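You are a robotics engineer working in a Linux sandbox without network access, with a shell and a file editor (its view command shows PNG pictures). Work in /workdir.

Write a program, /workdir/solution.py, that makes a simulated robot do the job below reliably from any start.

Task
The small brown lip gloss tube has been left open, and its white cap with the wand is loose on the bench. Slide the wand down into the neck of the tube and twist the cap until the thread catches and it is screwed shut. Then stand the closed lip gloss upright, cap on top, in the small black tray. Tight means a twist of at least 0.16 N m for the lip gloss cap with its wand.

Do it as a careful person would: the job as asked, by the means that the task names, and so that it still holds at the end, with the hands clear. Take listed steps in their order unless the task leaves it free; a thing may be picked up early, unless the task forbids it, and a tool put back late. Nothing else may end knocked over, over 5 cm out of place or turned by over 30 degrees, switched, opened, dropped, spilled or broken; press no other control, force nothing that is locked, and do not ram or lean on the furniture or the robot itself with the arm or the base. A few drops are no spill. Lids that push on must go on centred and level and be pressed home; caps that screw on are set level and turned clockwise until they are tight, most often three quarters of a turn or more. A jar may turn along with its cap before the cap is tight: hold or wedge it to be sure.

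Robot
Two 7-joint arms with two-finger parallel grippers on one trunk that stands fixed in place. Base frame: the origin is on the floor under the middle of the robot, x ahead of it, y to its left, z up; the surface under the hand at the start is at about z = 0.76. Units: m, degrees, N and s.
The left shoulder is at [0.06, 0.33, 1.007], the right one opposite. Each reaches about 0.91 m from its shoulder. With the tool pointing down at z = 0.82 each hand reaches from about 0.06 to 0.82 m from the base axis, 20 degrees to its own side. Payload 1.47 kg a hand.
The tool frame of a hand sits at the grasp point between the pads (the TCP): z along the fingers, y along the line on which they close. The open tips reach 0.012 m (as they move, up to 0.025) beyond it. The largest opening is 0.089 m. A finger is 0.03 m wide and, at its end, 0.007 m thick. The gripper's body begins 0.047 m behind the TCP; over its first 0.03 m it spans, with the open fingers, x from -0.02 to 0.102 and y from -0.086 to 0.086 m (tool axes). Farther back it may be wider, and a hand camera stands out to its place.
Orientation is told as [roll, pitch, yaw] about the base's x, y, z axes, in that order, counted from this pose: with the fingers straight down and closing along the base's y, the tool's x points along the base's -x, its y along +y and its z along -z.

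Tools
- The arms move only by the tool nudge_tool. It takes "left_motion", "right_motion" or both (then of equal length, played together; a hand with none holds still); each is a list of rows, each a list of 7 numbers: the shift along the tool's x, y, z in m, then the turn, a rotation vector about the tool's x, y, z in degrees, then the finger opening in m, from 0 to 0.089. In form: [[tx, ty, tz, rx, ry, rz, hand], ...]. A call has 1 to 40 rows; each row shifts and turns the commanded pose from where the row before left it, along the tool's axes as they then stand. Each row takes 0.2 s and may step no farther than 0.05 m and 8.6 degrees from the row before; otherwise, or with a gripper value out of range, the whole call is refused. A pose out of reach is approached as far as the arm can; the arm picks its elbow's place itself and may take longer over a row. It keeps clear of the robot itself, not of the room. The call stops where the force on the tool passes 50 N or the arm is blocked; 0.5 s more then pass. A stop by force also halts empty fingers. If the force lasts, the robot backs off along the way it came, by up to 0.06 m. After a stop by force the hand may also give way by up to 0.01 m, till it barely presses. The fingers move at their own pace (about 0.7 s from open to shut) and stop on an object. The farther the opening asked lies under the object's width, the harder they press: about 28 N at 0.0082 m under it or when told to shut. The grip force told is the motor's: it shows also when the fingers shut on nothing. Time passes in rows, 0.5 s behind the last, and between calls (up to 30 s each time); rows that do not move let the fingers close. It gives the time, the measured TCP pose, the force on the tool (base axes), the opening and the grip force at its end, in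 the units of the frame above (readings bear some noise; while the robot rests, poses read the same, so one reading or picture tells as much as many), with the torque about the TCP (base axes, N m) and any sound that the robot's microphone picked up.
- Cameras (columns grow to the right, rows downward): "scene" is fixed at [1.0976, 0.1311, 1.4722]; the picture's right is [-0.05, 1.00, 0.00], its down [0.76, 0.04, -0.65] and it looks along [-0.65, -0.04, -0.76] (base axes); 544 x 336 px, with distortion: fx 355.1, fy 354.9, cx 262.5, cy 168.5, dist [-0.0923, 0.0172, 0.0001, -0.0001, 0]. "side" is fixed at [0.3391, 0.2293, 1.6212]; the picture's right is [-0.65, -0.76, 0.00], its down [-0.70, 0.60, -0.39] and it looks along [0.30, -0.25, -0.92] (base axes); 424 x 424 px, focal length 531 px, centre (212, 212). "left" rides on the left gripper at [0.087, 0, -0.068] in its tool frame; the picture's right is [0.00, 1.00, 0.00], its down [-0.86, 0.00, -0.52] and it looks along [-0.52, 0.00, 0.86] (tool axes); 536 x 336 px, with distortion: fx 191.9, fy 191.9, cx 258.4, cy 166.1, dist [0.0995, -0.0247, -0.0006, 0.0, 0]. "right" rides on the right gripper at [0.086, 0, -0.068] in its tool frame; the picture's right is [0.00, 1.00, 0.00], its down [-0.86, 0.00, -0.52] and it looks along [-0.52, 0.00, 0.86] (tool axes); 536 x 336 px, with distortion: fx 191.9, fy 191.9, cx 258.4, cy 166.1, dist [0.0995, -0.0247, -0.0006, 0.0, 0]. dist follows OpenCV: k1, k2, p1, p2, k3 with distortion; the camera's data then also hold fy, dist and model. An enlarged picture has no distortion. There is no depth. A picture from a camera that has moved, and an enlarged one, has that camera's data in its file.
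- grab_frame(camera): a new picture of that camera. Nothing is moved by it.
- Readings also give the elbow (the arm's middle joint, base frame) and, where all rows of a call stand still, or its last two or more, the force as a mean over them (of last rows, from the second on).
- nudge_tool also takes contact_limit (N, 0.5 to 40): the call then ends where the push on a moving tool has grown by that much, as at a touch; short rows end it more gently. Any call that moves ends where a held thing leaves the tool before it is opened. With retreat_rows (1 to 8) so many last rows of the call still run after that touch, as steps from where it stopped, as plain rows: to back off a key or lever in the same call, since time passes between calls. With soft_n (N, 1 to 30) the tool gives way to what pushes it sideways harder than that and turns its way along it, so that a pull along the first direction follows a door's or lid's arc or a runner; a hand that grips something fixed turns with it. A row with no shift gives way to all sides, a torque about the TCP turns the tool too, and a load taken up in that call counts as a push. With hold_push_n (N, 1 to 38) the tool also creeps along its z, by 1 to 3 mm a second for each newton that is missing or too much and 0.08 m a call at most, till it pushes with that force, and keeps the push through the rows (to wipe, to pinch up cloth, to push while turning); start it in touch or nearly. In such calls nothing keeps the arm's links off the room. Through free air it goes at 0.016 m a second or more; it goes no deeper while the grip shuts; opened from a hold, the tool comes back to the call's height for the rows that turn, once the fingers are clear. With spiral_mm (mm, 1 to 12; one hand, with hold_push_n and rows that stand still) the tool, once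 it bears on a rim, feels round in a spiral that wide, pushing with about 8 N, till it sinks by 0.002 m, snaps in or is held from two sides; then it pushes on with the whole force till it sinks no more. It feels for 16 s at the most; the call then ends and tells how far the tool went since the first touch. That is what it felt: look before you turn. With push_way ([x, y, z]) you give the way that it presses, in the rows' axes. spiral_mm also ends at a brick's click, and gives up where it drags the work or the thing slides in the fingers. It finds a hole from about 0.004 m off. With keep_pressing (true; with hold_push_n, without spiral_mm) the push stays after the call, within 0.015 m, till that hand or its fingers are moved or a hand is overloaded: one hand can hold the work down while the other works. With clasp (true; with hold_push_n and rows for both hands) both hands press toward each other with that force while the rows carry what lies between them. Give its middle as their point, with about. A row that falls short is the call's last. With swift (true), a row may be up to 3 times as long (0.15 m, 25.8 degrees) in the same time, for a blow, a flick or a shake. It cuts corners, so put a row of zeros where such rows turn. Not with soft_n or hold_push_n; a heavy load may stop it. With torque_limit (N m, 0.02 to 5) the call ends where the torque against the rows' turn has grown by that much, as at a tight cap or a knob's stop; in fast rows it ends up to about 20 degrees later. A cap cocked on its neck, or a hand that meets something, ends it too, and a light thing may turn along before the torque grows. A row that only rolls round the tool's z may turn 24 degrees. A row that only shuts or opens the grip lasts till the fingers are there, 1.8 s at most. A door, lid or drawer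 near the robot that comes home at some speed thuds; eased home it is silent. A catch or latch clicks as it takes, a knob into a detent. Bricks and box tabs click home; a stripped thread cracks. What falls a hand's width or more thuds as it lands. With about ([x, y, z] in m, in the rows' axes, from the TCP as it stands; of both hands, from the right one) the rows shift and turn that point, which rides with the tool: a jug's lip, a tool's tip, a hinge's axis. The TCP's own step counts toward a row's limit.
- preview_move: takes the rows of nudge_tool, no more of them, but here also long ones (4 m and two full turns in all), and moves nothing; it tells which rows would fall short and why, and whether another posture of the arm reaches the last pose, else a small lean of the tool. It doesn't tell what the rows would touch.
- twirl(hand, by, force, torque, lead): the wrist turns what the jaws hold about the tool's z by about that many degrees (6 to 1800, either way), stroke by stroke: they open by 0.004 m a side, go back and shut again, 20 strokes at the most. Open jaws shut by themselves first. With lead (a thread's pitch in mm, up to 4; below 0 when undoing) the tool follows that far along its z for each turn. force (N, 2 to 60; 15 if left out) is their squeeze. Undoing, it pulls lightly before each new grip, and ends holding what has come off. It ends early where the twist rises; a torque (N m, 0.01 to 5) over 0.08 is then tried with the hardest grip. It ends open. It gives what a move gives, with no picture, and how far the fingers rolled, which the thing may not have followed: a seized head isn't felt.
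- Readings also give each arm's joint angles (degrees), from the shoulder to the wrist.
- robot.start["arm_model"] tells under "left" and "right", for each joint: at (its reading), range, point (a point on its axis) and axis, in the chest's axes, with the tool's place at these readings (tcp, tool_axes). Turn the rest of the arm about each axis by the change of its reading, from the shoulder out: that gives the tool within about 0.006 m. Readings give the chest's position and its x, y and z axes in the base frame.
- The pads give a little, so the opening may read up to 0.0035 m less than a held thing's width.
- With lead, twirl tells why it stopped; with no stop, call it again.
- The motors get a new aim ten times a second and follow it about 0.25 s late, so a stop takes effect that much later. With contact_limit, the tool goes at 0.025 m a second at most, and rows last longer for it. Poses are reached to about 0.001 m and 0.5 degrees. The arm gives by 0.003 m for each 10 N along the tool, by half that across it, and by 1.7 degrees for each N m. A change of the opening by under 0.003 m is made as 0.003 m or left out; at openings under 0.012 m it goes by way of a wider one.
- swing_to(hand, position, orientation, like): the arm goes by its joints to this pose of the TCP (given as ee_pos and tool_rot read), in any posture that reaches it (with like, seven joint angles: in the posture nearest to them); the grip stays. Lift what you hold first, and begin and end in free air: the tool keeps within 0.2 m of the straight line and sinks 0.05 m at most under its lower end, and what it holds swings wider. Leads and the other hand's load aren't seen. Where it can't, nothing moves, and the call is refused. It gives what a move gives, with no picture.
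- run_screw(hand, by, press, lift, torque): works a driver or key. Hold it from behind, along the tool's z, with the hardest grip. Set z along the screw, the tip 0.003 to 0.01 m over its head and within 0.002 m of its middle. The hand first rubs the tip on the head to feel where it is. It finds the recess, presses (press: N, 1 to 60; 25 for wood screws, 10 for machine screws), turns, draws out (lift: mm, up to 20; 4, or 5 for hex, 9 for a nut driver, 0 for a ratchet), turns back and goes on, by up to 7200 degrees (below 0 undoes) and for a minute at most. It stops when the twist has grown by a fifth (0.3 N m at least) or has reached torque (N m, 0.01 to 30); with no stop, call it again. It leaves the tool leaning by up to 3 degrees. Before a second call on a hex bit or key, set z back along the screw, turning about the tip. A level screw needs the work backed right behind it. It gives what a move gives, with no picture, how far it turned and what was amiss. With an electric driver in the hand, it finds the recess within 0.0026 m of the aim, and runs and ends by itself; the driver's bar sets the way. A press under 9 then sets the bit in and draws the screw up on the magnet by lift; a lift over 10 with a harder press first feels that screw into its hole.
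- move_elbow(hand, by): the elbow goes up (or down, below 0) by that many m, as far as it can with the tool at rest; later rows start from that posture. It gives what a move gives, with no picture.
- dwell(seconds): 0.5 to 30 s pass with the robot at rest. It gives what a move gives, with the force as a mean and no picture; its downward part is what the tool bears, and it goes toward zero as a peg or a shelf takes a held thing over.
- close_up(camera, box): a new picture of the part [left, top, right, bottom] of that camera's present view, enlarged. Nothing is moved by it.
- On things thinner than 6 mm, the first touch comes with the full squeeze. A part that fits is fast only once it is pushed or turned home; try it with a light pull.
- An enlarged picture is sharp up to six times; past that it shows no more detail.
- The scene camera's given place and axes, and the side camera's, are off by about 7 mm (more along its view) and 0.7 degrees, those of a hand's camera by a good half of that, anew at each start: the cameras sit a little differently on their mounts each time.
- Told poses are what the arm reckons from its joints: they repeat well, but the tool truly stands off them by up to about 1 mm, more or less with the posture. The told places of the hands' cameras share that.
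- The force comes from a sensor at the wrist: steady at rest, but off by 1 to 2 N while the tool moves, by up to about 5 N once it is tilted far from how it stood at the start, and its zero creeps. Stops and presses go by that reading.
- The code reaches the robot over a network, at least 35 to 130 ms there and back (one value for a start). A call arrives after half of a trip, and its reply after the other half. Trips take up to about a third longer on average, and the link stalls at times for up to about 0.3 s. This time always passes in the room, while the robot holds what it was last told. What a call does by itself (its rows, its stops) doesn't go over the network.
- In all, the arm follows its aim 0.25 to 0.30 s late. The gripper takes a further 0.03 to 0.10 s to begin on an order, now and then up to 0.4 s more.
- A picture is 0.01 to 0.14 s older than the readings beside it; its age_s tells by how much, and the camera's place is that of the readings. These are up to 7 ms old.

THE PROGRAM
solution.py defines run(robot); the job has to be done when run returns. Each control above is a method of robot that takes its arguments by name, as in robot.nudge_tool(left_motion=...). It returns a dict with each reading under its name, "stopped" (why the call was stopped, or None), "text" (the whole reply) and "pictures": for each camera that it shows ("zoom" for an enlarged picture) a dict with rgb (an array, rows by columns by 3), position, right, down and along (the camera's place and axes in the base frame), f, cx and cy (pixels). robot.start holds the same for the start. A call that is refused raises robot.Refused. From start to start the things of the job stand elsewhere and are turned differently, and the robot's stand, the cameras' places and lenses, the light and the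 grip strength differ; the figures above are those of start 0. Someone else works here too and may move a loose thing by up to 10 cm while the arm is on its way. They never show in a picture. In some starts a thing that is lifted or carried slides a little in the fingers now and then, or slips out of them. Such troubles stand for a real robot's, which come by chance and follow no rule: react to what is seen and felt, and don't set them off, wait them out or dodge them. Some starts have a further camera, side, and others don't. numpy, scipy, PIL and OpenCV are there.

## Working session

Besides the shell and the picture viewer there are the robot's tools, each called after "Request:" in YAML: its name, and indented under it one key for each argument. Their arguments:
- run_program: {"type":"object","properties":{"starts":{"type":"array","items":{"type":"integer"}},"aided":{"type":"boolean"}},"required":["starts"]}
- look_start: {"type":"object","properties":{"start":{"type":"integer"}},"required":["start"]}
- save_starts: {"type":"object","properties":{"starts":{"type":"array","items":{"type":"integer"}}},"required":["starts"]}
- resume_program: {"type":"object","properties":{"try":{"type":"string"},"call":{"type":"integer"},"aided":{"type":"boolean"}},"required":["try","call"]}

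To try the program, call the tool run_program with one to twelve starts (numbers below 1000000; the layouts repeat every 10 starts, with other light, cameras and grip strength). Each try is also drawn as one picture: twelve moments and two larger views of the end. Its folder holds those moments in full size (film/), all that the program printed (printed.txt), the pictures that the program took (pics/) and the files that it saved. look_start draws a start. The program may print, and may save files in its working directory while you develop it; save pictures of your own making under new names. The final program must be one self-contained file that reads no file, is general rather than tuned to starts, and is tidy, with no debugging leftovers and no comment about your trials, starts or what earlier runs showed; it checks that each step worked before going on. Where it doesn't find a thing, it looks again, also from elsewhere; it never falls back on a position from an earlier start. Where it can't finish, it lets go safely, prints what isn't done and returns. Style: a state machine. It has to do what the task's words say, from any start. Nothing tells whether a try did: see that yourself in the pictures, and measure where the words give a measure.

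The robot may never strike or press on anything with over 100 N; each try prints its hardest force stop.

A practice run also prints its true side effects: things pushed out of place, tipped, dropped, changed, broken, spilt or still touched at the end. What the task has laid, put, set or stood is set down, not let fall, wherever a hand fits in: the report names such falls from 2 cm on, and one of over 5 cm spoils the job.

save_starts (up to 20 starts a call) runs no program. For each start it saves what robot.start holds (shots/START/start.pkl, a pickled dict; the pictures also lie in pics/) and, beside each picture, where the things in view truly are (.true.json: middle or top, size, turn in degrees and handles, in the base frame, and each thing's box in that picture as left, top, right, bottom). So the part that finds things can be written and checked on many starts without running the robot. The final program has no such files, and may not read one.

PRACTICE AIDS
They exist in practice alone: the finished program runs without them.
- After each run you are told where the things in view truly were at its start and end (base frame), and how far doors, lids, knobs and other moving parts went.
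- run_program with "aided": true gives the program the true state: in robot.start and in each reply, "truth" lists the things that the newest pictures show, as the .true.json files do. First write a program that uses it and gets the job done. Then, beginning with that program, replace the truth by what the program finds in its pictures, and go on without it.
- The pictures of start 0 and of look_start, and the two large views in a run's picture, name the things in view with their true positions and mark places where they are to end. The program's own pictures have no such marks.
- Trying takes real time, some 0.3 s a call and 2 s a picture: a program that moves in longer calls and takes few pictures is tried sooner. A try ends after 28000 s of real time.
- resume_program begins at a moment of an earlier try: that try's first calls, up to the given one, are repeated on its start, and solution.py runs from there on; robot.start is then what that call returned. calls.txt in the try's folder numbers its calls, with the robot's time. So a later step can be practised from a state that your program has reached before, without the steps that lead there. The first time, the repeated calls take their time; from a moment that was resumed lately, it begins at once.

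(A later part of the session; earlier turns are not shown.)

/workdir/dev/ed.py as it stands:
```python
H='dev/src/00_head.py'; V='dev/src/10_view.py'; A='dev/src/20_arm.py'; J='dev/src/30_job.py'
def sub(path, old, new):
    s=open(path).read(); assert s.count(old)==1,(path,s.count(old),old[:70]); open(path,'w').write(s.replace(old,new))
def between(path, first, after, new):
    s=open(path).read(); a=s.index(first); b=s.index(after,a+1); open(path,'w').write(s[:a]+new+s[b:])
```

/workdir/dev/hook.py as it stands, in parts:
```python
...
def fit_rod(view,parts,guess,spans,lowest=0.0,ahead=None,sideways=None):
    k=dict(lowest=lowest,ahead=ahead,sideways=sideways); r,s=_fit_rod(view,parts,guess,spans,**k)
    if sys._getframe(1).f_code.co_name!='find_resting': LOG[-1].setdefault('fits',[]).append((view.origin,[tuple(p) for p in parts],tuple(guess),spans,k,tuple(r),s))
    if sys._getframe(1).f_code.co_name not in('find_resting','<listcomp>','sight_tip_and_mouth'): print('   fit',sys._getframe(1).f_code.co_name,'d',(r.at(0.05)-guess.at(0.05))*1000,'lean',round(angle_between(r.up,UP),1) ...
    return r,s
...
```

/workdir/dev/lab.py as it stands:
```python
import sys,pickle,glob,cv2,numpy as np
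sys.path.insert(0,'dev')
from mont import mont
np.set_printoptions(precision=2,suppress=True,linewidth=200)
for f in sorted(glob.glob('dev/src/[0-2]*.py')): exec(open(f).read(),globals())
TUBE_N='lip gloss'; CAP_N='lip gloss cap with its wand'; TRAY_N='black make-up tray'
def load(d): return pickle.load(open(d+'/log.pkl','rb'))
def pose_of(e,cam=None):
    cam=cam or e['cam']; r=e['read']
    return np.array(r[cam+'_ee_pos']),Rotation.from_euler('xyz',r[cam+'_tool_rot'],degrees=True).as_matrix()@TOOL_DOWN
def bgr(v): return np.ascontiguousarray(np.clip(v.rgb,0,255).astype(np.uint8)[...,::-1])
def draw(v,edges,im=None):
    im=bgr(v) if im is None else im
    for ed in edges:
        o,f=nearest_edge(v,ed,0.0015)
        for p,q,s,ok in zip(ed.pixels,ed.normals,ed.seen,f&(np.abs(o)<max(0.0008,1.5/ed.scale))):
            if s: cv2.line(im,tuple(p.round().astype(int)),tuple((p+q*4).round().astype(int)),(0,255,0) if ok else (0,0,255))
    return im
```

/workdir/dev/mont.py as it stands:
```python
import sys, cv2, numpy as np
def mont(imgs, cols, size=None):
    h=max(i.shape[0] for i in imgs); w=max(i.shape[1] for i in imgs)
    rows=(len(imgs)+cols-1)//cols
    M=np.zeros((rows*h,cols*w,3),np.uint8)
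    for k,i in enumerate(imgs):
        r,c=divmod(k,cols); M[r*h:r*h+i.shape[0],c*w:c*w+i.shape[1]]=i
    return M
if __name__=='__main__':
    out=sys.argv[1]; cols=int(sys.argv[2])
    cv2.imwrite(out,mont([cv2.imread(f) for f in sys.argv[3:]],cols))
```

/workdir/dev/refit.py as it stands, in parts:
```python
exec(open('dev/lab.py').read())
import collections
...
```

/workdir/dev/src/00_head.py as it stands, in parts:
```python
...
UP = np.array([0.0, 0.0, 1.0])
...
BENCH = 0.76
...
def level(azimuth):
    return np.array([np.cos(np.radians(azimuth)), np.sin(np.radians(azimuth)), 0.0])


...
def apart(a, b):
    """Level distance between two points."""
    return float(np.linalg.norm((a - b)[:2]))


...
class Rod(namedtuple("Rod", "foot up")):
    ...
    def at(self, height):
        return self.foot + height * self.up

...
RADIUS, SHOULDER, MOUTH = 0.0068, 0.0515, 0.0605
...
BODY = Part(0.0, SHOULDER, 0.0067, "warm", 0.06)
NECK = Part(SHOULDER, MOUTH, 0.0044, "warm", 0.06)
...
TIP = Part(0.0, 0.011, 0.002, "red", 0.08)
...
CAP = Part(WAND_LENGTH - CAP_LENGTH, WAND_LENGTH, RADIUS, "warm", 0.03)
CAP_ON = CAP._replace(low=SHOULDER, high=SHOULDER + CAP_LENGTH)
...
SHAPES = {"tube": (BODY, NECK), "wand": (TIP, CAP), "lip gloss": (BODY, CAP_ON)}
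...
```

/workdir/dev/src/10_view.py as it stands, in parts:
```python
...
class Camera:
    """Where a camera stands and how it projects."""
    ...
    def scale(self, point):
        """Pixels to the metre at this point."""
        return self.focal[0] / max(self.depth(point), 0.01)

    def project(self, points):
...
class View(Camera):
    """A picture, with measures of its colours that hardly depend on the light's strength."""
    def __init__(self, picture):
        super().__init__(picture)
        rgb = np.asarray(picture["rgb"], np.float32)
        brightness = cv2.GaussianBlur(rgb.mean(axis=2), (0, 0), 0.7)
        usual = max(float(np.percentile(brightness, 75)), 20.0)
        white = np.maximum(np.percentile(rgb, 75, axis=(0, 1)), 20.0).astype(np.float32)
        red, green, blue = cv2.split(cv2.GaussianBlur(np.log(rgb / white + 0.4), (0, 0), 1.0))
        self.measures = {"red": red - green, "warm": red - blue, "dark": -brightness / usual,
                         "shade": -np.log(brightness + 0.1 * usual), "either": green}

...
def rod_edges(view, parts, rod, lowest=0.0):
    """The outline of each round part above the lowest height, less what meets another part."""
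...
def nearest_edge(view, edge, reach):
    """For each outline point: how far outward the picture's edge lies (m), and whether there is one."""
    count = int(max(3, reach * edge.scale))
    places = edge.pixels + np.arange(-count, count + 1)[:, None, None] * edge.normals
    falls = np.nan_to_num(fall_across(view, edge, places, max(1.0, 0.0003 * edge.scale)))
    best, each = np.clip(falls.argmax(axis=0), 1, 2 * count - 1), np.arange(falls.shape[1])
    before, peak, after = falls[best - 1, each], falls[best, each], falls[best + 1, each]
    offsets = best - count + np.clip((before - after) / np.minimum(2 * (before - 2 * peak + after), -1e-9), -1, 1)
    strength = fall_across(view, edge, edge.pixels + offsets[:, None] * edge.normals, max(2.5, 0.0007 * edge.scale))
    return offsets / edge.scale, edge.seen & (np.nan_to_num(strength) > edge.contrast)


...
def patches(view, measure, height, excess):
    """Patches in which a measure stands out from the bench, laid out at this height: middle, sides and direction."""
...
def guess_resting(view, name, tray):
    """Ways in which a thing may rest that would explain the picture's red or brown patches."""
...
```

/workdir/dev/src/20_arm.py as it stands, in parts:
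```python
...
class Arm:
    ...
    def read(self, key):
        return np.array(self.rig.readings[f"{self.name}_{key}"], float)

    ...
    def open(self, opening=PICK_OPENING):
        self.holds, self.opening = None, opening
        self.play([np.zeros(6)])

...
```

View /workdir/dev/m.png

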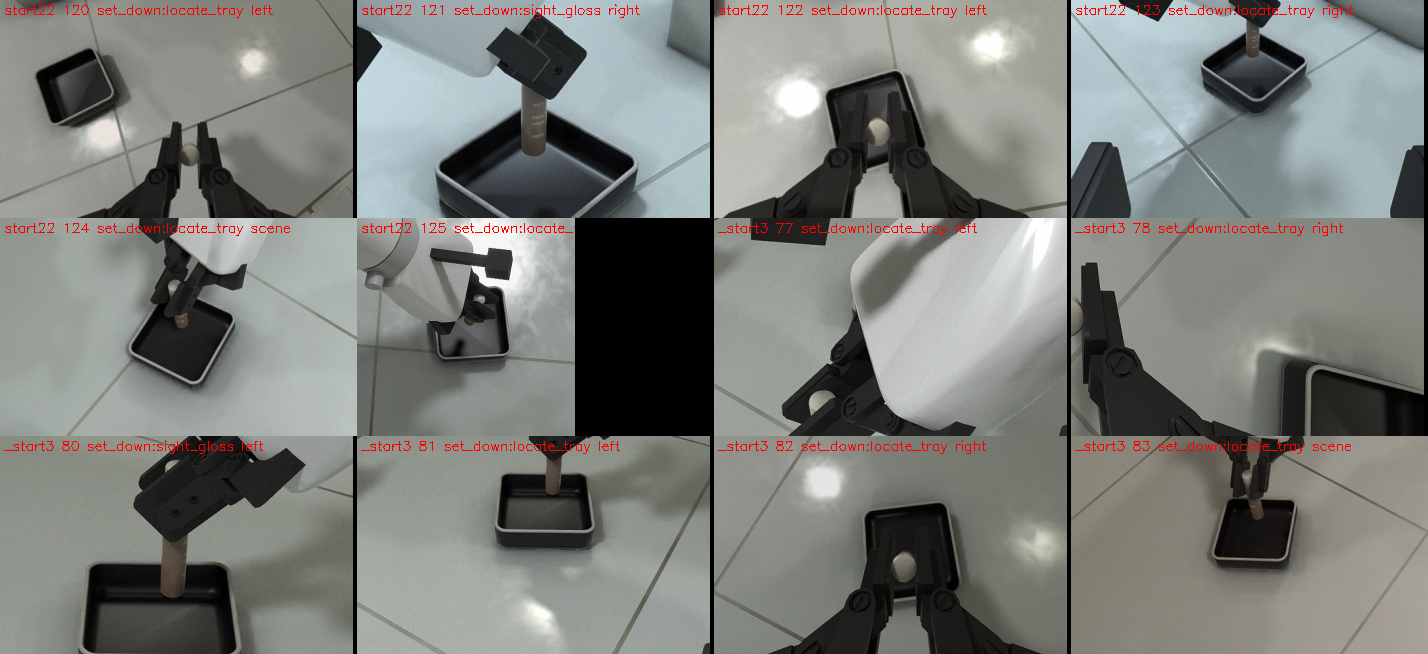

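```bash
cd /workdir && grep -v "tip-mouth\|fit s\|rim_by\|locate_tray" runs/027_start22/trace.txt | cut -c1-130 | sed 's/ l\[.*//' | tr '\n' ';' | cut -c1-3800
```

```text
[0s pic0] get_ready;[10s pic12] take_tube;    look_closer ('tube', 'lying', array([602.23, 122.79, 766.8 ]));    > pick r ;take_tube: the tube is no longer where it was seen;[28s pic18] take_stock;[42s pic18] take_tube;    look_closer ('tube', 'lying', array([600.08, 120.94, 766.8 ]));    > pick r ;[62s pic24] take_wand;take_wand: the tube slipped out of the right hand;[65s pic24] take_stock;[75s pic24] take_tube;    look_closer ('tube', 'lying', array([590.07, 120.11, 766.8 ]));    > pick r ;take_tube: the tube is no longer where it was seen;[94s pic30] take_stock;[109s pic30] take_tube;    look_closer ('tube', 'lying', array([589.06, 119.81, 766.8 ]));    > pick r ;[127s pic36] take_wand;take_wand: the tube slipped out of the right hand;[136s pic36] take_stock;[144s pic36] take_tube;    look_closer ('tube', 'lying', array([ 688.33, -332.17,  766.8 ]));    > pick r ;[160s pic52] take_wand;    look_closer ('wand', 'lying', array([585.42,  -0.59, 766.8 ]));    > pick l ;[183s pic69] size_up;size_up: the wand slipped out of the left hand;[185s pic69] take_stock;[192s pic69] take_wand;    look_closer ('wand', 'lying', array([589.92,  31.88, 766.8 ]));    > pick l ;[211s pic86] size_up;[225s pic90] insert_wand;insert_wand: the wand slipped out of the left hand;[226s pic90] take_stock;[235s pic90] size_up;[240s pic92] take_wand;    look_closer ('wand', 'lying', array([462.46, 144.08, 766.8 ]));    > pick l ;[265s pic110] size_up;[276s pic112] insert_wand;[294s pic118] screw_shut;    tighten (0.16, ('e wrist rose to the torque asked for', 353.0), ': the torque grew by the amount asked; the', 1, (27.6, 28.3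));[354s pic120] take_over;    > take_standing l ;[363s pic120] set_down;set_down: the tray was not found;[414s pic216] take_stock;[418s pic216] set_down;set_down: the tray was not found;[468s pic310] take_stock;[472s pic310] put_by;    > lay_down l ;[490s pic313] take_tube;    look_closer ('lip gloss', 'lying', array([488.75,   0.4 , 766.8 ]));    > pick r ;take_tube: the lip gloss slipped out of the right hand;[505s pic319] take_stock;[516s pic319] take_tube;    look_closer ('lip gloss', 'lying', array([489.06,  -3.62, 766.8 ]));    > pick r ;take_tube: the lip gloss is no longer where it was seen;[529s pic325] take_stock;[541s pic325] take_tube;    look_closer ('lip gloss', 'lying', array([488.69,  -3.94, 766.8 ]));    > pick r ;take_tube: the lip gloss is no longer where it was seen;[554s pic331] take_stock;[566s pic331] take_tube;    look_closer ('lip gloss', 'lying', array([489.52,  -3.63, 766.8 ]));    > pick r ;[582s pic337] size_up;[597s pic339] take_over;    > take_standing l ;[609s pic339] set_down;set_down: the tray was not found;[664s pic436] take_stock;[669s pic436] set_down;set_down: the tray was not found;[721s pic530] take_stock;[726s pic530] put_by;    > lay_down l ;[745s pic533] take_tube;    look_closer ('lip gloss', 'lying', array([484.75,  12.62, 766.8 ]));    > pick r ;[761s pic539] size_up;size_up: the lip gloss slipped out of the right hand;[766s pic539] take_stock;[775s pic539] take_tube;    look_closer ('lip gloss', 'lying', array([647.69,  -9.52, 766.8 ]));    > pick r ;[795s pic545] size_up;[815s pic547] take_over;    > take_standing l ;[826s pic547] set_down;set_down: the tray was not found;[879s pic643] take_stock;[883s pic643] set_down;set_down: the tray was not found;[936s pic737] give_up;    > lay_down l ;Not done: the lip gloss is not seen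 to stand in the tray.;
```

```bash
cd /workdir && cat > dev/t1.py <<'E'
exec(open('dev/lab.py').read())
log=load('runs/027_start22'); tray=np.array([.73,.09,.763]); ims=[]
for i,name in ((16,'tube'),(17,'tube'),(29,'tube'),(324,'lip gloss'),(330,'lip gloss')):
    e=log[i]; v=View(e['pic']); v.origin+=pose_of(e)[1]@e['shift'][e['cam']]; print(i,e['tag'],e['truth'][TUBE_N]['centre'],e['shift'][e['cam']]*1000)
    for ex in (.055,.085): print('   ',ex,[(m[:2]*1000,s*1000) for m,s,a in patches(v,'red',BENCH+RADIUS,ex) if s[0]>0.006])
    for p,rod in guess_resting(v,name,tray):
        if p=='lying': r,s=fit_rod(v,SHAPES[name],rod,[0.005]*3,sideways=np.cross(UP,rod.up))
        else: r,s=fit_rod(v,SHAPES[name],rod,[0.012,0.012,0.00001],0,level(0),level(90))
        print('  ',p,r.foot*1000,s)
    a=v.measures['red']; a=np.clip(100+800*(a-np.median(a)),0,255).astype(np.uint8)
    ims.append(np.vstack([bgr(type('o',(),{'rgb':np.array(e['pic']['rgb'])})),cv2.cvtColor(a,cv2.COLOR_GRAY2BGR)]))
cv2.imwrite('dev/m.png',cv2.resize(np.hstack(ims),None,fx=0.5,fy=0.5,interpolation=cv2.INTER_AREA))
E
python3 dev/t1.py
```

```text
16 take_tube:look_again [0.59, 0.12, 0.767] [ 5.66 -3.39 -9.33]
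    0.055 [(array([638.5,   0.5]), array([ 7.5, 16.5])), (array([592.75, 119.75]), array([12., 66.])), (array([568. , 174.5]), array([28.5, 28.5]))]
    0.085 [(array([592.75, 119.75]), array([12., 63.]))]
   lying [619.84 120.07 766.8 ] [0.84 0.64]
   lying [561.64 120.47 766.8 ] [0.59 0.5 ]
   standing [577.25 120.23 760.  ] [0.4 0.9]
   lying [619.84 120.07 766.8 ] [0.84 0.64]
   lying [561.64 120.47 766.8 ] [0.59 0.5 ]
   standing [577.25 120.23 760.  ] [0.4 0.9]
17 take_tube:look_again [0.59, 0.12, 0.767] [ 5.66 -3.39 -9.33]
    0.055 [(array([593.5, 120.5]), array([13.5, 70.5])), (array([548.5 , 157.25]), array([18. , 19.5]))]
    0.085 [(array([615.25, 120.5 ]), array([10.5, 24. ])), (array([572.83, 118.66]), array([12.08, 23.14]))]
   lying [620.32 120.15 766.8 ] [0.56 0.75]
   lying [562.44 120.17 766.8 ] [0.38 0.7 ]
   standing [556.61 116.93 760.  ] [0.23 0.5 ]
   standing [556.43 117.07 760.  ] [0.2  0.56]
29 take_tube:look_again [0.585, 0.128, 0.767] [ 4.66 -3.91 -8.91]
    0.055 [(array([644.5 ,  92.75]), array([19.53, 23.77])), (array([586.4 , 129.92]), array([14.  , 69.31]))]
    0.085 [(array([592.38, 108.67]), array([11.1 , 20.54])), (array([579.25, 153.5 ]), array([ 9. , 16.5]))]
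   standing [626.8   70.02 760.  ] [0.03 1.  ]
   lying [595.48  99.75 766.8 ] [0.69 0.7 ]
   lying [580.49 157.26 766.8 ] [0.47 0.7 ]
   standing [595.13  96.81 760.  ] [0.3  0.25]
324 take_tube:look_again [0.498, -0.003, 0.767] [ 3.44 -3.43 -9.02]
    0.055 [(array([488.5,  -4. ]), array([13.5, 55.5])), (array([458.52, -13.87]), array([14.57, 31.83]))]
    0.085 [(array([496.  ,  -3.25]), array([12. , 40.5]))]
   lying [467.69  -2.81 766.8 ] [0.57 1.  ]
   lying [513.85  -3.01 766.8 ] [0.5  0.15]
   standing [503.9   -3.37 760.  ] [0.43 0.  ]
   standing [497.81  -3.15 760.  ] [0.21 0.  ]
   lying [467.7   -2.78 766.8 ] [0.57 1.  ]
   lying [520.98  -3.28 766.8 ] [0.43 0.15]
   standing [504.    -3.24 760.  ] [0.43 0.  ]
330 take_tube:look_again [0.498, -0.003, 0.767] [ 3.73 -3.27 -8.85]
    0.055 [(array([479.42,  -6.56]), array([20.79, 75.57]))]
    0.085 [(array([498.25,  -3.25]), array([12., 36.])), (array([463.09, -14.9 ]), array([7.32, 9.14])), (array([452.58, -14.27]), array([ 8.62, 12.88]))]
   lying [451.94  -3.99 766.8 ] [0.29 0.71]
   lying [510.42  -1.76 766.8 ] [0.21 0.23]
   standing [504.17  -3.5  760.  ] [0.39 0.  ]
   standing [514.92  -3.86 760.  ] [0.36 0.04]
```

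View /workdir/dev/m.png

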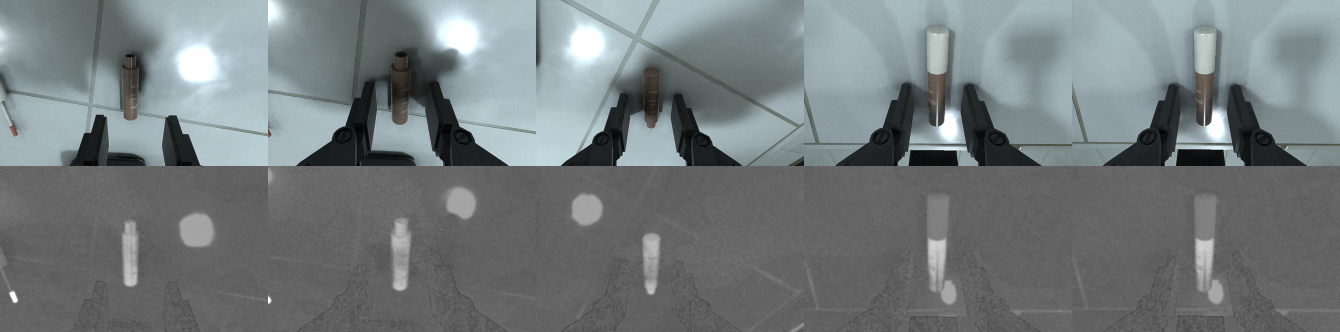

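```bash
cd /workdir && python3 - <<'E'
exec(open('dev/ed.py').read())
sub(V,'''        red, green, blue = cv2.split(cv2.GaussianBlur(np.log(rgb / white + 0.4), (0, 0), 1.0))
''','''        balanced = np.minimum(rgb / white, 250.0 / white.max())
        red, green, blue = cv2.split(cv2.GaussianBlur(np.log(balanced + 0.4), (0, 0), 1.0))
''')
E
cat > dev/mkset.py <<'E'
exec(open('dev/lab.py').read())
out=[]; seen=set()
for d in sorted(sum((glob.glob(p) for p in sys.argv[1:]),[])):
    try: log=load(d)
    except Exception: continue
    for i,e in enumerate(log):
        st,tag=e['tag'].split(':')
        if st not in('take_tube','take_wand') or tag not in('search','look_closer','pick','grab','take','look_again'): continue
        T=e['truth']
        if TUBE_N not in T or CAP_N not in T: continue
        tm,cm=np.array(T[TUBE_N]['centre']),np.array(T[CAP_N]['centre']); tray=np.array(T[TRAY_N]['top']) if TRAY_N in T else np.zeros(3)
        shut=np.linalg.norm(tm-cm)<0.025
        name='wand' if st=='take_wand' else 'lip gloss' if shut else 'tube'
        t=T[CAP_N if name=='wand' else TUBE_N]; true=np.array(t['centre'])
        pic=dict(e['pic']); pic['rgb']=np.array(pic['rgb'],np.uint8)
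        if e['cam'] in e['shift']: pic['position']=np.array(pic['position'])+pose_of(e)[1]@e['shift'][e['cam']]
        v=Camera(pic); p=v.project(true); inview=bool((p>0.04*v.scale(true)).all() and (p<v.size-0.04*v.scale(true)).all())
        key=(d[-4:],name,e['cam'],tuple((true*100).round()),tuple((v.origin*50).round()),tuple((p/40).round()))
        if key in seen: continue
        seen.add(key)
        out.append(dict(id=f'{d[5:]}:{i}',tag=tag,cam=e['cam'],name=name,true=true,t=t,tray=tray,pic=pic,inview=inview,posture='standing' if t['tilt']<20 else 'lying' if t['tilt']>84 else 'leaning'))
pickle.dump(out,open('dev/set.pkl','wb')); print(len(out),sum(o['inview'] for o in out))
E
python3 dev/mkset.py 'runs/019*' 'runs/020*' 'runs/025*' 'runs/027*'
cat > dev/t1.py <<'E'
import sys
src=open('dev/lab.py').read()
exec(src)
D=[o for o in pickle.load(open('dev/set.pkl','rb')) if o['inview']]
base=open('dev/src/10_view.py').read()
for add,bc,gap in ((0.4,0.06,0.0007),(0.4,0.04,0.0007),(0.4,0.05,0.001),(0.25,0.06,0.0007),(0.25,0.06,0.001)):
    exec(base.replace('balanced + 0.4',f'balanced + {add}').replace('max(2.5, 0.0007 * edge.scale)',f'max(2.5, {gap} * edge.scale)'),globals())
    B=BODY._replace(contrast=bc); N=NECK._replace(contrast=bc); SH={'tube':(B,N),'lip gloss':(B,CAP_ON),'wand':(TIP,CAP)}
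    R={}
    for o in D:
        if o['posture']!='lying': continue
        v=View(o['pic']); up=level(o['t']['yaw']+90*(-1 if o['name']=='wand' else 1)); parts=SH[o['name']]; half=0.037 if o['name']=='wand' else 0.03
        fits=[]
        for p,rod in guess_resting(v,o['name'],np.zeros(3)):
            if p=='lying' and apart(rod.at(half),o['true'])<0.035:
                r,s=fit_rod(v,parts,rod,[0.005]*3,sideways=np.cross(UP,rod.up)); fits.append((r.up@up,s.min()))
        good=max([s for d,s in fits if d>0.9],default=-1); bad=max([s for d,s in fits if d<0.9],default=0)
        R.setdefault((o['name'],o['tag']=='search'),[]).append((good,good-bad))
    print(add,bc,gap)
    for k in sorted(R):
        a=np.array(R[k]); ok=a[:,0]>=0; print('   ',k,len(a),'noguess',(~ok).sum(),'low',np.sort(a[ok,0])[:5],'margin',np.sort(a[ok,1])[:5])
E
python3 dev/t1.py
```

```text
520 210
0.4 0.06 0.0007
    ('lip gloss', False) 27 noguess 0 low [0. 0. 0. 0. 0.] margin [-1.   -1.   -1.   -1.   -0.96]
    ('lip gloss', True) 18 noguess 0 low [0.   0.   0.   0.   0.04] margin [-1.   -1.   -0.96 -0.93 -0.93]
    ('tube', False) 53 noguess 0 low [0.29 0.36 0.36 0.36 0.38] margin [-0.64 -0.64 -0.64 -0.62 -0.62]
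    ('tube', True) 34 noguess 0 low [0.53 0.56 0.66 0.72 0.72] margin [-0.28 -0.25 -0.25 -0.25 -0.22]
    ('wand', False) 20 noguess 2 low [0.83 0.83 0.83 0.86 0.86] margin [0.83 0.83 0.83 0.86 0.86]
    ('wand', True) 22 noguess 10 low [0.81 0.86 0.89 0.92 0.92] margin [0.81 0.86 0.89 0.92 0.92]
0.4 0.04 0.0007
    ('lip gloss', False) 27 noguess 0 low [0. 0. 0. 0. 0.] margin [-1.   -1.   -1.   -1.   -0.96]
    ('lip gloss', True) 18 noguess 0 low [0.   0.   0.   0.   0.04] margin [-1.   -1.   -0.96 -0.93 -0.93]
    ('tube', False) 53 noguess 0 low [0.36 0.36 0.36 0.36 0.38] margin [-0.64 -0.64 -0.64 -0.64 -0.62]
    ('tube', True) 34 noguess 0 low [0.56 0.56 0.69 0.72 0.72] margin [-0.28 -0.28 -0.25 -0.25 -0.22]
    ('wand', False) 20 noguess 2 low [0.83 0.83 0.83 0.86 0.86] margin [0.83 0.83 0.83 0.86 0.86]
    ('wand', True) 22 noguess 10 low [0.81 0.86 0.89 0.92 0.92] margin [0.81 0.86 0.89 0.92 0.92]
0.4 0.05 0.001
    ('lip gloss', False) 27 noguess 0 low [0. 0. 0. 0. 0.] margin [-1.   -1.   -1.   -1.   -0.96]
    ('lip gloss', True) 18 noguess 0 low [0.   0.   0.   0.   0.04] margin [-1.   -1.   -0.96 -0.93 -0.93]
    ('tube', False) 53 noguess 0 low [0.36 0.36 0.36 0.38 0.38] margin [-0.64 -0.64 -0.64 -0.62 -0.62]
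    ('tube', True) 34 noguess 0 low [0.53 0.56 0.69 0.72 0.72] margin [-0.28 -0.28 -0.25 -0.25 -0.22]
    ('wand', False) 20 noguess 2 low [0.83 0.83 0.86 0.86 0.86] margin [0.83 0.83 0.86 0.86 0.86]
    ('wand', True) 22 noguess 10 low [0.81 0.86 0.89 0.92 0.92] margin [0.81 0.86 0.89 0.92 0.92]
0.25 0.06 0.0007
    ('lip gloss', False) 27 noguess 0 low [0. 0. 0. 0. 0.] margin [-1.   -1.   -1.   -0.96 -0.96]
    ('lip gloss', True) 18 noguess 0 low [0.   0.   0.   0.   0.04] margin [-1.   -1.   -0.96 -0.93 -0.93]
    ('tube', False) 53 noguess 0 low [0.36 0.36 0.38 0.38 0.38] margin [-0.64 -0.64 -0.62 -0.62 -0.62]
    ('tube', True) 34 noguess 0 low [0.56 0.56 0.66 0.72 0.72] margin [-0.28 -0.28 -0.25 -0.25 -0.23]
    ('wand', False) 20 noguess 2 low [0.83 0.83 0.83 0.86 0.86] margin [0.83 0.83 0.83 0.86 0.86]
    ('wand', True) 22 noguess 8 low [0.81 0.86 0.94 0.94 0.94] margin [0.81 0.86 0.94 0.94 0.94]
0.25 0.06 0.001
    ('lip gloss', False) 27 noguess 0 low [0. 0. 0. 0. 0.] margin [-1.   -1.   -1.   -0.96 -0.96]
    ('lip gloss', True) 18 noguess 0 low [0.   0.   0.   0.   0.04] margin [-1.   -1.   -0.96 -0.93 -0.93]
    ('tube', False) 53 noguess 0 low [0.36 0.36 0.38 0.38 0.38] margin [-0.64 -0.64 -0.62 -0.62 -0.62]
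    ('tube', True) 34 noguess 0 low [0.56 0.56 0.66 0.72 0.72] margin [-0.28 -0.28 -0.25 -0.25 -0.23]
    ('wand', False) 20 noguess 2 low [0.83 0.83 0.83 0.86 0.86] margin [0.83 0.83 0.83 0.86 0.86]
    ('wand', True) 22 noguess 8 low [0.81 0.86 0.94 0.94 0.94] margin [0.81 0.86 0.94 0.94 0.94]
```

```bash
cd /workdir && python3 - <<'E'
s=open('dev/t1.py').read()
s=s.replace("good=max([s for d,s in fits if d>0.9],default=-1); bad=max([s for d,s in fits if d<0.9],default=0)",
"sg=np.sign(max(fits,key=lambda f:f[1])[0]) if fits else 1; good=max([s for d,s in fits if d*sg>0.9],default=-1); bad=max([s for d,s in fits if d*sg<0.9],default=0)\n        if good<0 and add==0.25 and gap==0.001: print('      no',o['id'],o['cam'],o['tag'],round(v.scale(o['true'])))")
open('dev/t1.py','w').write(s)
E
python3 dev/t1.py
```

```text
0.4 0.06 0.0007
    ('lip gloss', False) 27 noguess 0 low [0.36 0.39 0.61 0.68 0.71] margin [0.32 0.36 0.45 0.52 0.71]
    ('lip gloss', True) 18 noguess 0 low [0.5  0.61 0.71 0.79 0.89] margin [0.43 0.61 0.71 0.71 0.89]
    ('tube', False) 53 noguess 0 low [0.62 0.62 0.64 0.67 0.69] margin [0.07 0.12 0.14 0.16 0.17]
    ('tube', True) 34 noguess 0 low [0.69 0.69 0.75 0.75 0.78] margin [0. 0. 0. 0. 0.]
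    ('wand', False) 20 noguess 0 low [0.83 0.83 0.83 0.86 0.86] margin [0.83 0.83 0.83 0.86 0.86]
    ('wand', True) 22 noguess 8 low [0.72 0.81 0.86 0.89 0.89] margin [0.72 0.81 0.86 0.89 0.89]
0.4 0.04 0.0007
    ('lip gloss', False) 27 noguess 0 low [0.36 0.39 0.61 0.68 0.71] margin [0.32 0.36 0.45 0.6  0.68]
    ('lip gloss', True) 18 noguess 0 low [0.5  0.64 0.71 0.79 0.89] margin [0.43 0.64 0.71 0.71 0.89]
    ('tube', False) 53 noguess 0 low [0.67 0.69 0.69 0.72 0.72] margin [0.02 0.07 0.09 0.12 0.16]
    ('tube', True) 34 noguess 0 low [0.75 0.75 0.75 0.78 0.78] margin [0. 0. 0. 0. 0.]
    ('wand', False) 20 noguess 0 low [0.83 0.83 0.83 0.86 0.86] margin [0.83 0.83 0.83 0.86 0.86]
    ('wand', True) 22 noguess 8 low [0.72 0.81 0.86 0.89 0.89] margin [0.72 0.81 0.86 0.89 0.89]
0.4 0.05 0.001
    ('lip gloss', False) 27 noguess 0 low [0.36 0.39 0.61 0.68 0.68] margin [0.32 0.36 0.45 0.52 0.68]
    ('lip gloss', True) 18 noguess 0 low [0.5  0.61 0.71 0.79 0.89] margin [0.43 0.61 0.71 0.71 0.89]
    ('tube', False) 53 noguess 0 low [0.66 0.67 0.69 0.69 0.72] margin [0.07 0.12 0.16 0.16 0.16]
    ('tube', True) 34 noguess 0 low [0.69 0.72 0.75 0.75 0.78] margin [0. 0. 0. 0. 0.]
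    ('wand', False) 20 noguess 0 low [0.83 0.83 0.86 0.86 0.86] margin [0.83 0.83 0.86 0.86 0.86]
    ('wand', True) 22 noguess 8 low [0.72 0.81 0.86 0.89 0.89] margin [0.72 0.81 0.86 0.89 0.89]
0.25 0.06 0.0007
    ('lip gloss', False) 27 noguess 0 low [0.32 0.43 0.61 0.68 0.71] margin [0.29 0.39 0.52 0.53 0.67]
    ('lip gloss', True) 18 noguess 0 low [0.43 0.71 0.71 0.79 0.86] margin [0.36 0.68 0.71 0.71 0.86]
    ('tube', False) 53 noguess 0 low [0.66 0.67 0.69 0.69 0.69] margin [0.03 0.07 0.09 0.12 0.16]
    ('tube', True) 34 noguess 0 low [0.72 0.72 0.75 0.75 0.78] margin [0. 0. 0. 0. 0.]
    ('wand', False) 20 noguess 0 low [0.83 0.83 0.83 0.86 0.86] margin [0.83 0.83 0.83 0.86 0.86]
    ('wand', True) 22 noguess 6 low [0.72 0.81 0.86 0.94 0.94] margin [0.72 0.81 0.86 0.94 0.94]
      no 019_start24:38 scene search 440
      no 020_start20:39 scene search 422
      no 020_start22:35 scene search 429
      no 027_start22:80 scene search 436
      no 027_start22:92 left search 483
      no 027_start22:104 scene search 404
0.25 0.06 0.001
    ('lip gloss', False) 27 noguess 0 low [0.32 0.43 0.61 0.68 0.71] margin [0.29 0.39 0.52 0.53 0.67]
    ('lip gloss', True) 18 noguess 0 low [0.43 0.71 0.71 0.79 0.86] margin [0.36 0.68 0.71 0.71 0.86]
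    ('tube', False) 53 noguess 0 low [0.62 0.66 0.67 0.69 0.69] margin [0.03 0.03 0.07 0.12 0.16]
    ('tube', True) 34 noguess 0 low [0.72 0.72 0.75 0.75 0.78] margin [0. 0. 0. 0. 0.]
    ('wand', False) 20 noguess 0 low [0.83 0.83 0.83 0.86 0.86] margin [0.83 0.83 0.83 0.86 0.86]
    ('wand', True) 22 noguess 6 low [0.72 0.81 0.86 0.94 0.94] margin [0.72 0.81 0.86 0.94 0.94]
```

```bash
cd /workdir && cat > dev/t2.py <<'E'
exec(open('dev/lab.py').read())
D=[o for o in pickle.load(open('dev/set.pkl','rb')) if o['inview'] and o['posture']=='lying' and o['name']!='wand']
L=[]
for o in D:
    v=View(o['pic']); parts=SHAPES[o['name']]; fits=[]
    for p,rod in guess_resting(v,o['name'],np.zeros(3)):
        if p=='lying' and apart(rod.at(0.03),o['true'])<0.035:
            r,s=fit_rod(v,parts,rod,[0.005]*3,sideways=np.cross(UP,rod.up)); fits.append((s.min(),s,r))
    m,s,r=max(fits,key=lambda f:f[0]); L.append((m,s,r,o,v))
L.sort(key=lambda l:l[0]); ims=[]
for m,s,r,o,v in L[:12]:
    v.rgb=o['pic']['rgb']; c=v.project(r.at(0.035)); h=0.05*v.scale(r.foot); k=170/h
    M=np.array([[k,0,170-k*c[0]],[0,k,170-k*c[1]]]); im=cv2.warpAffine(bgr(v),M,(340,340))
    for ed in rod_edges(v,SHAPES[o['name']],r):
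        off,f=nearest_edge(v,ed,0.001)
        for p,sn,ff,of in zip(ed.pixels,ed.seen,f,off):
            if sn: cv2.circle(im,tuple((M@np.r_[p,1]).round().astype(int)),2,(0,255,0) if ff and abs(of)<max(0.0007,1.5/ed.scale) else (255,0,0) if ff else (0,0,255),-1)
    cv2.putText(im,f"{o['id'][4:]} {s}",(3,14),0,0.45,(0,0,255)); ims.append(im)
cv2.imwrite('dev/m.png',mont(ims,4))
E
python3 dev/t2.py
```

```text
(no output)
```

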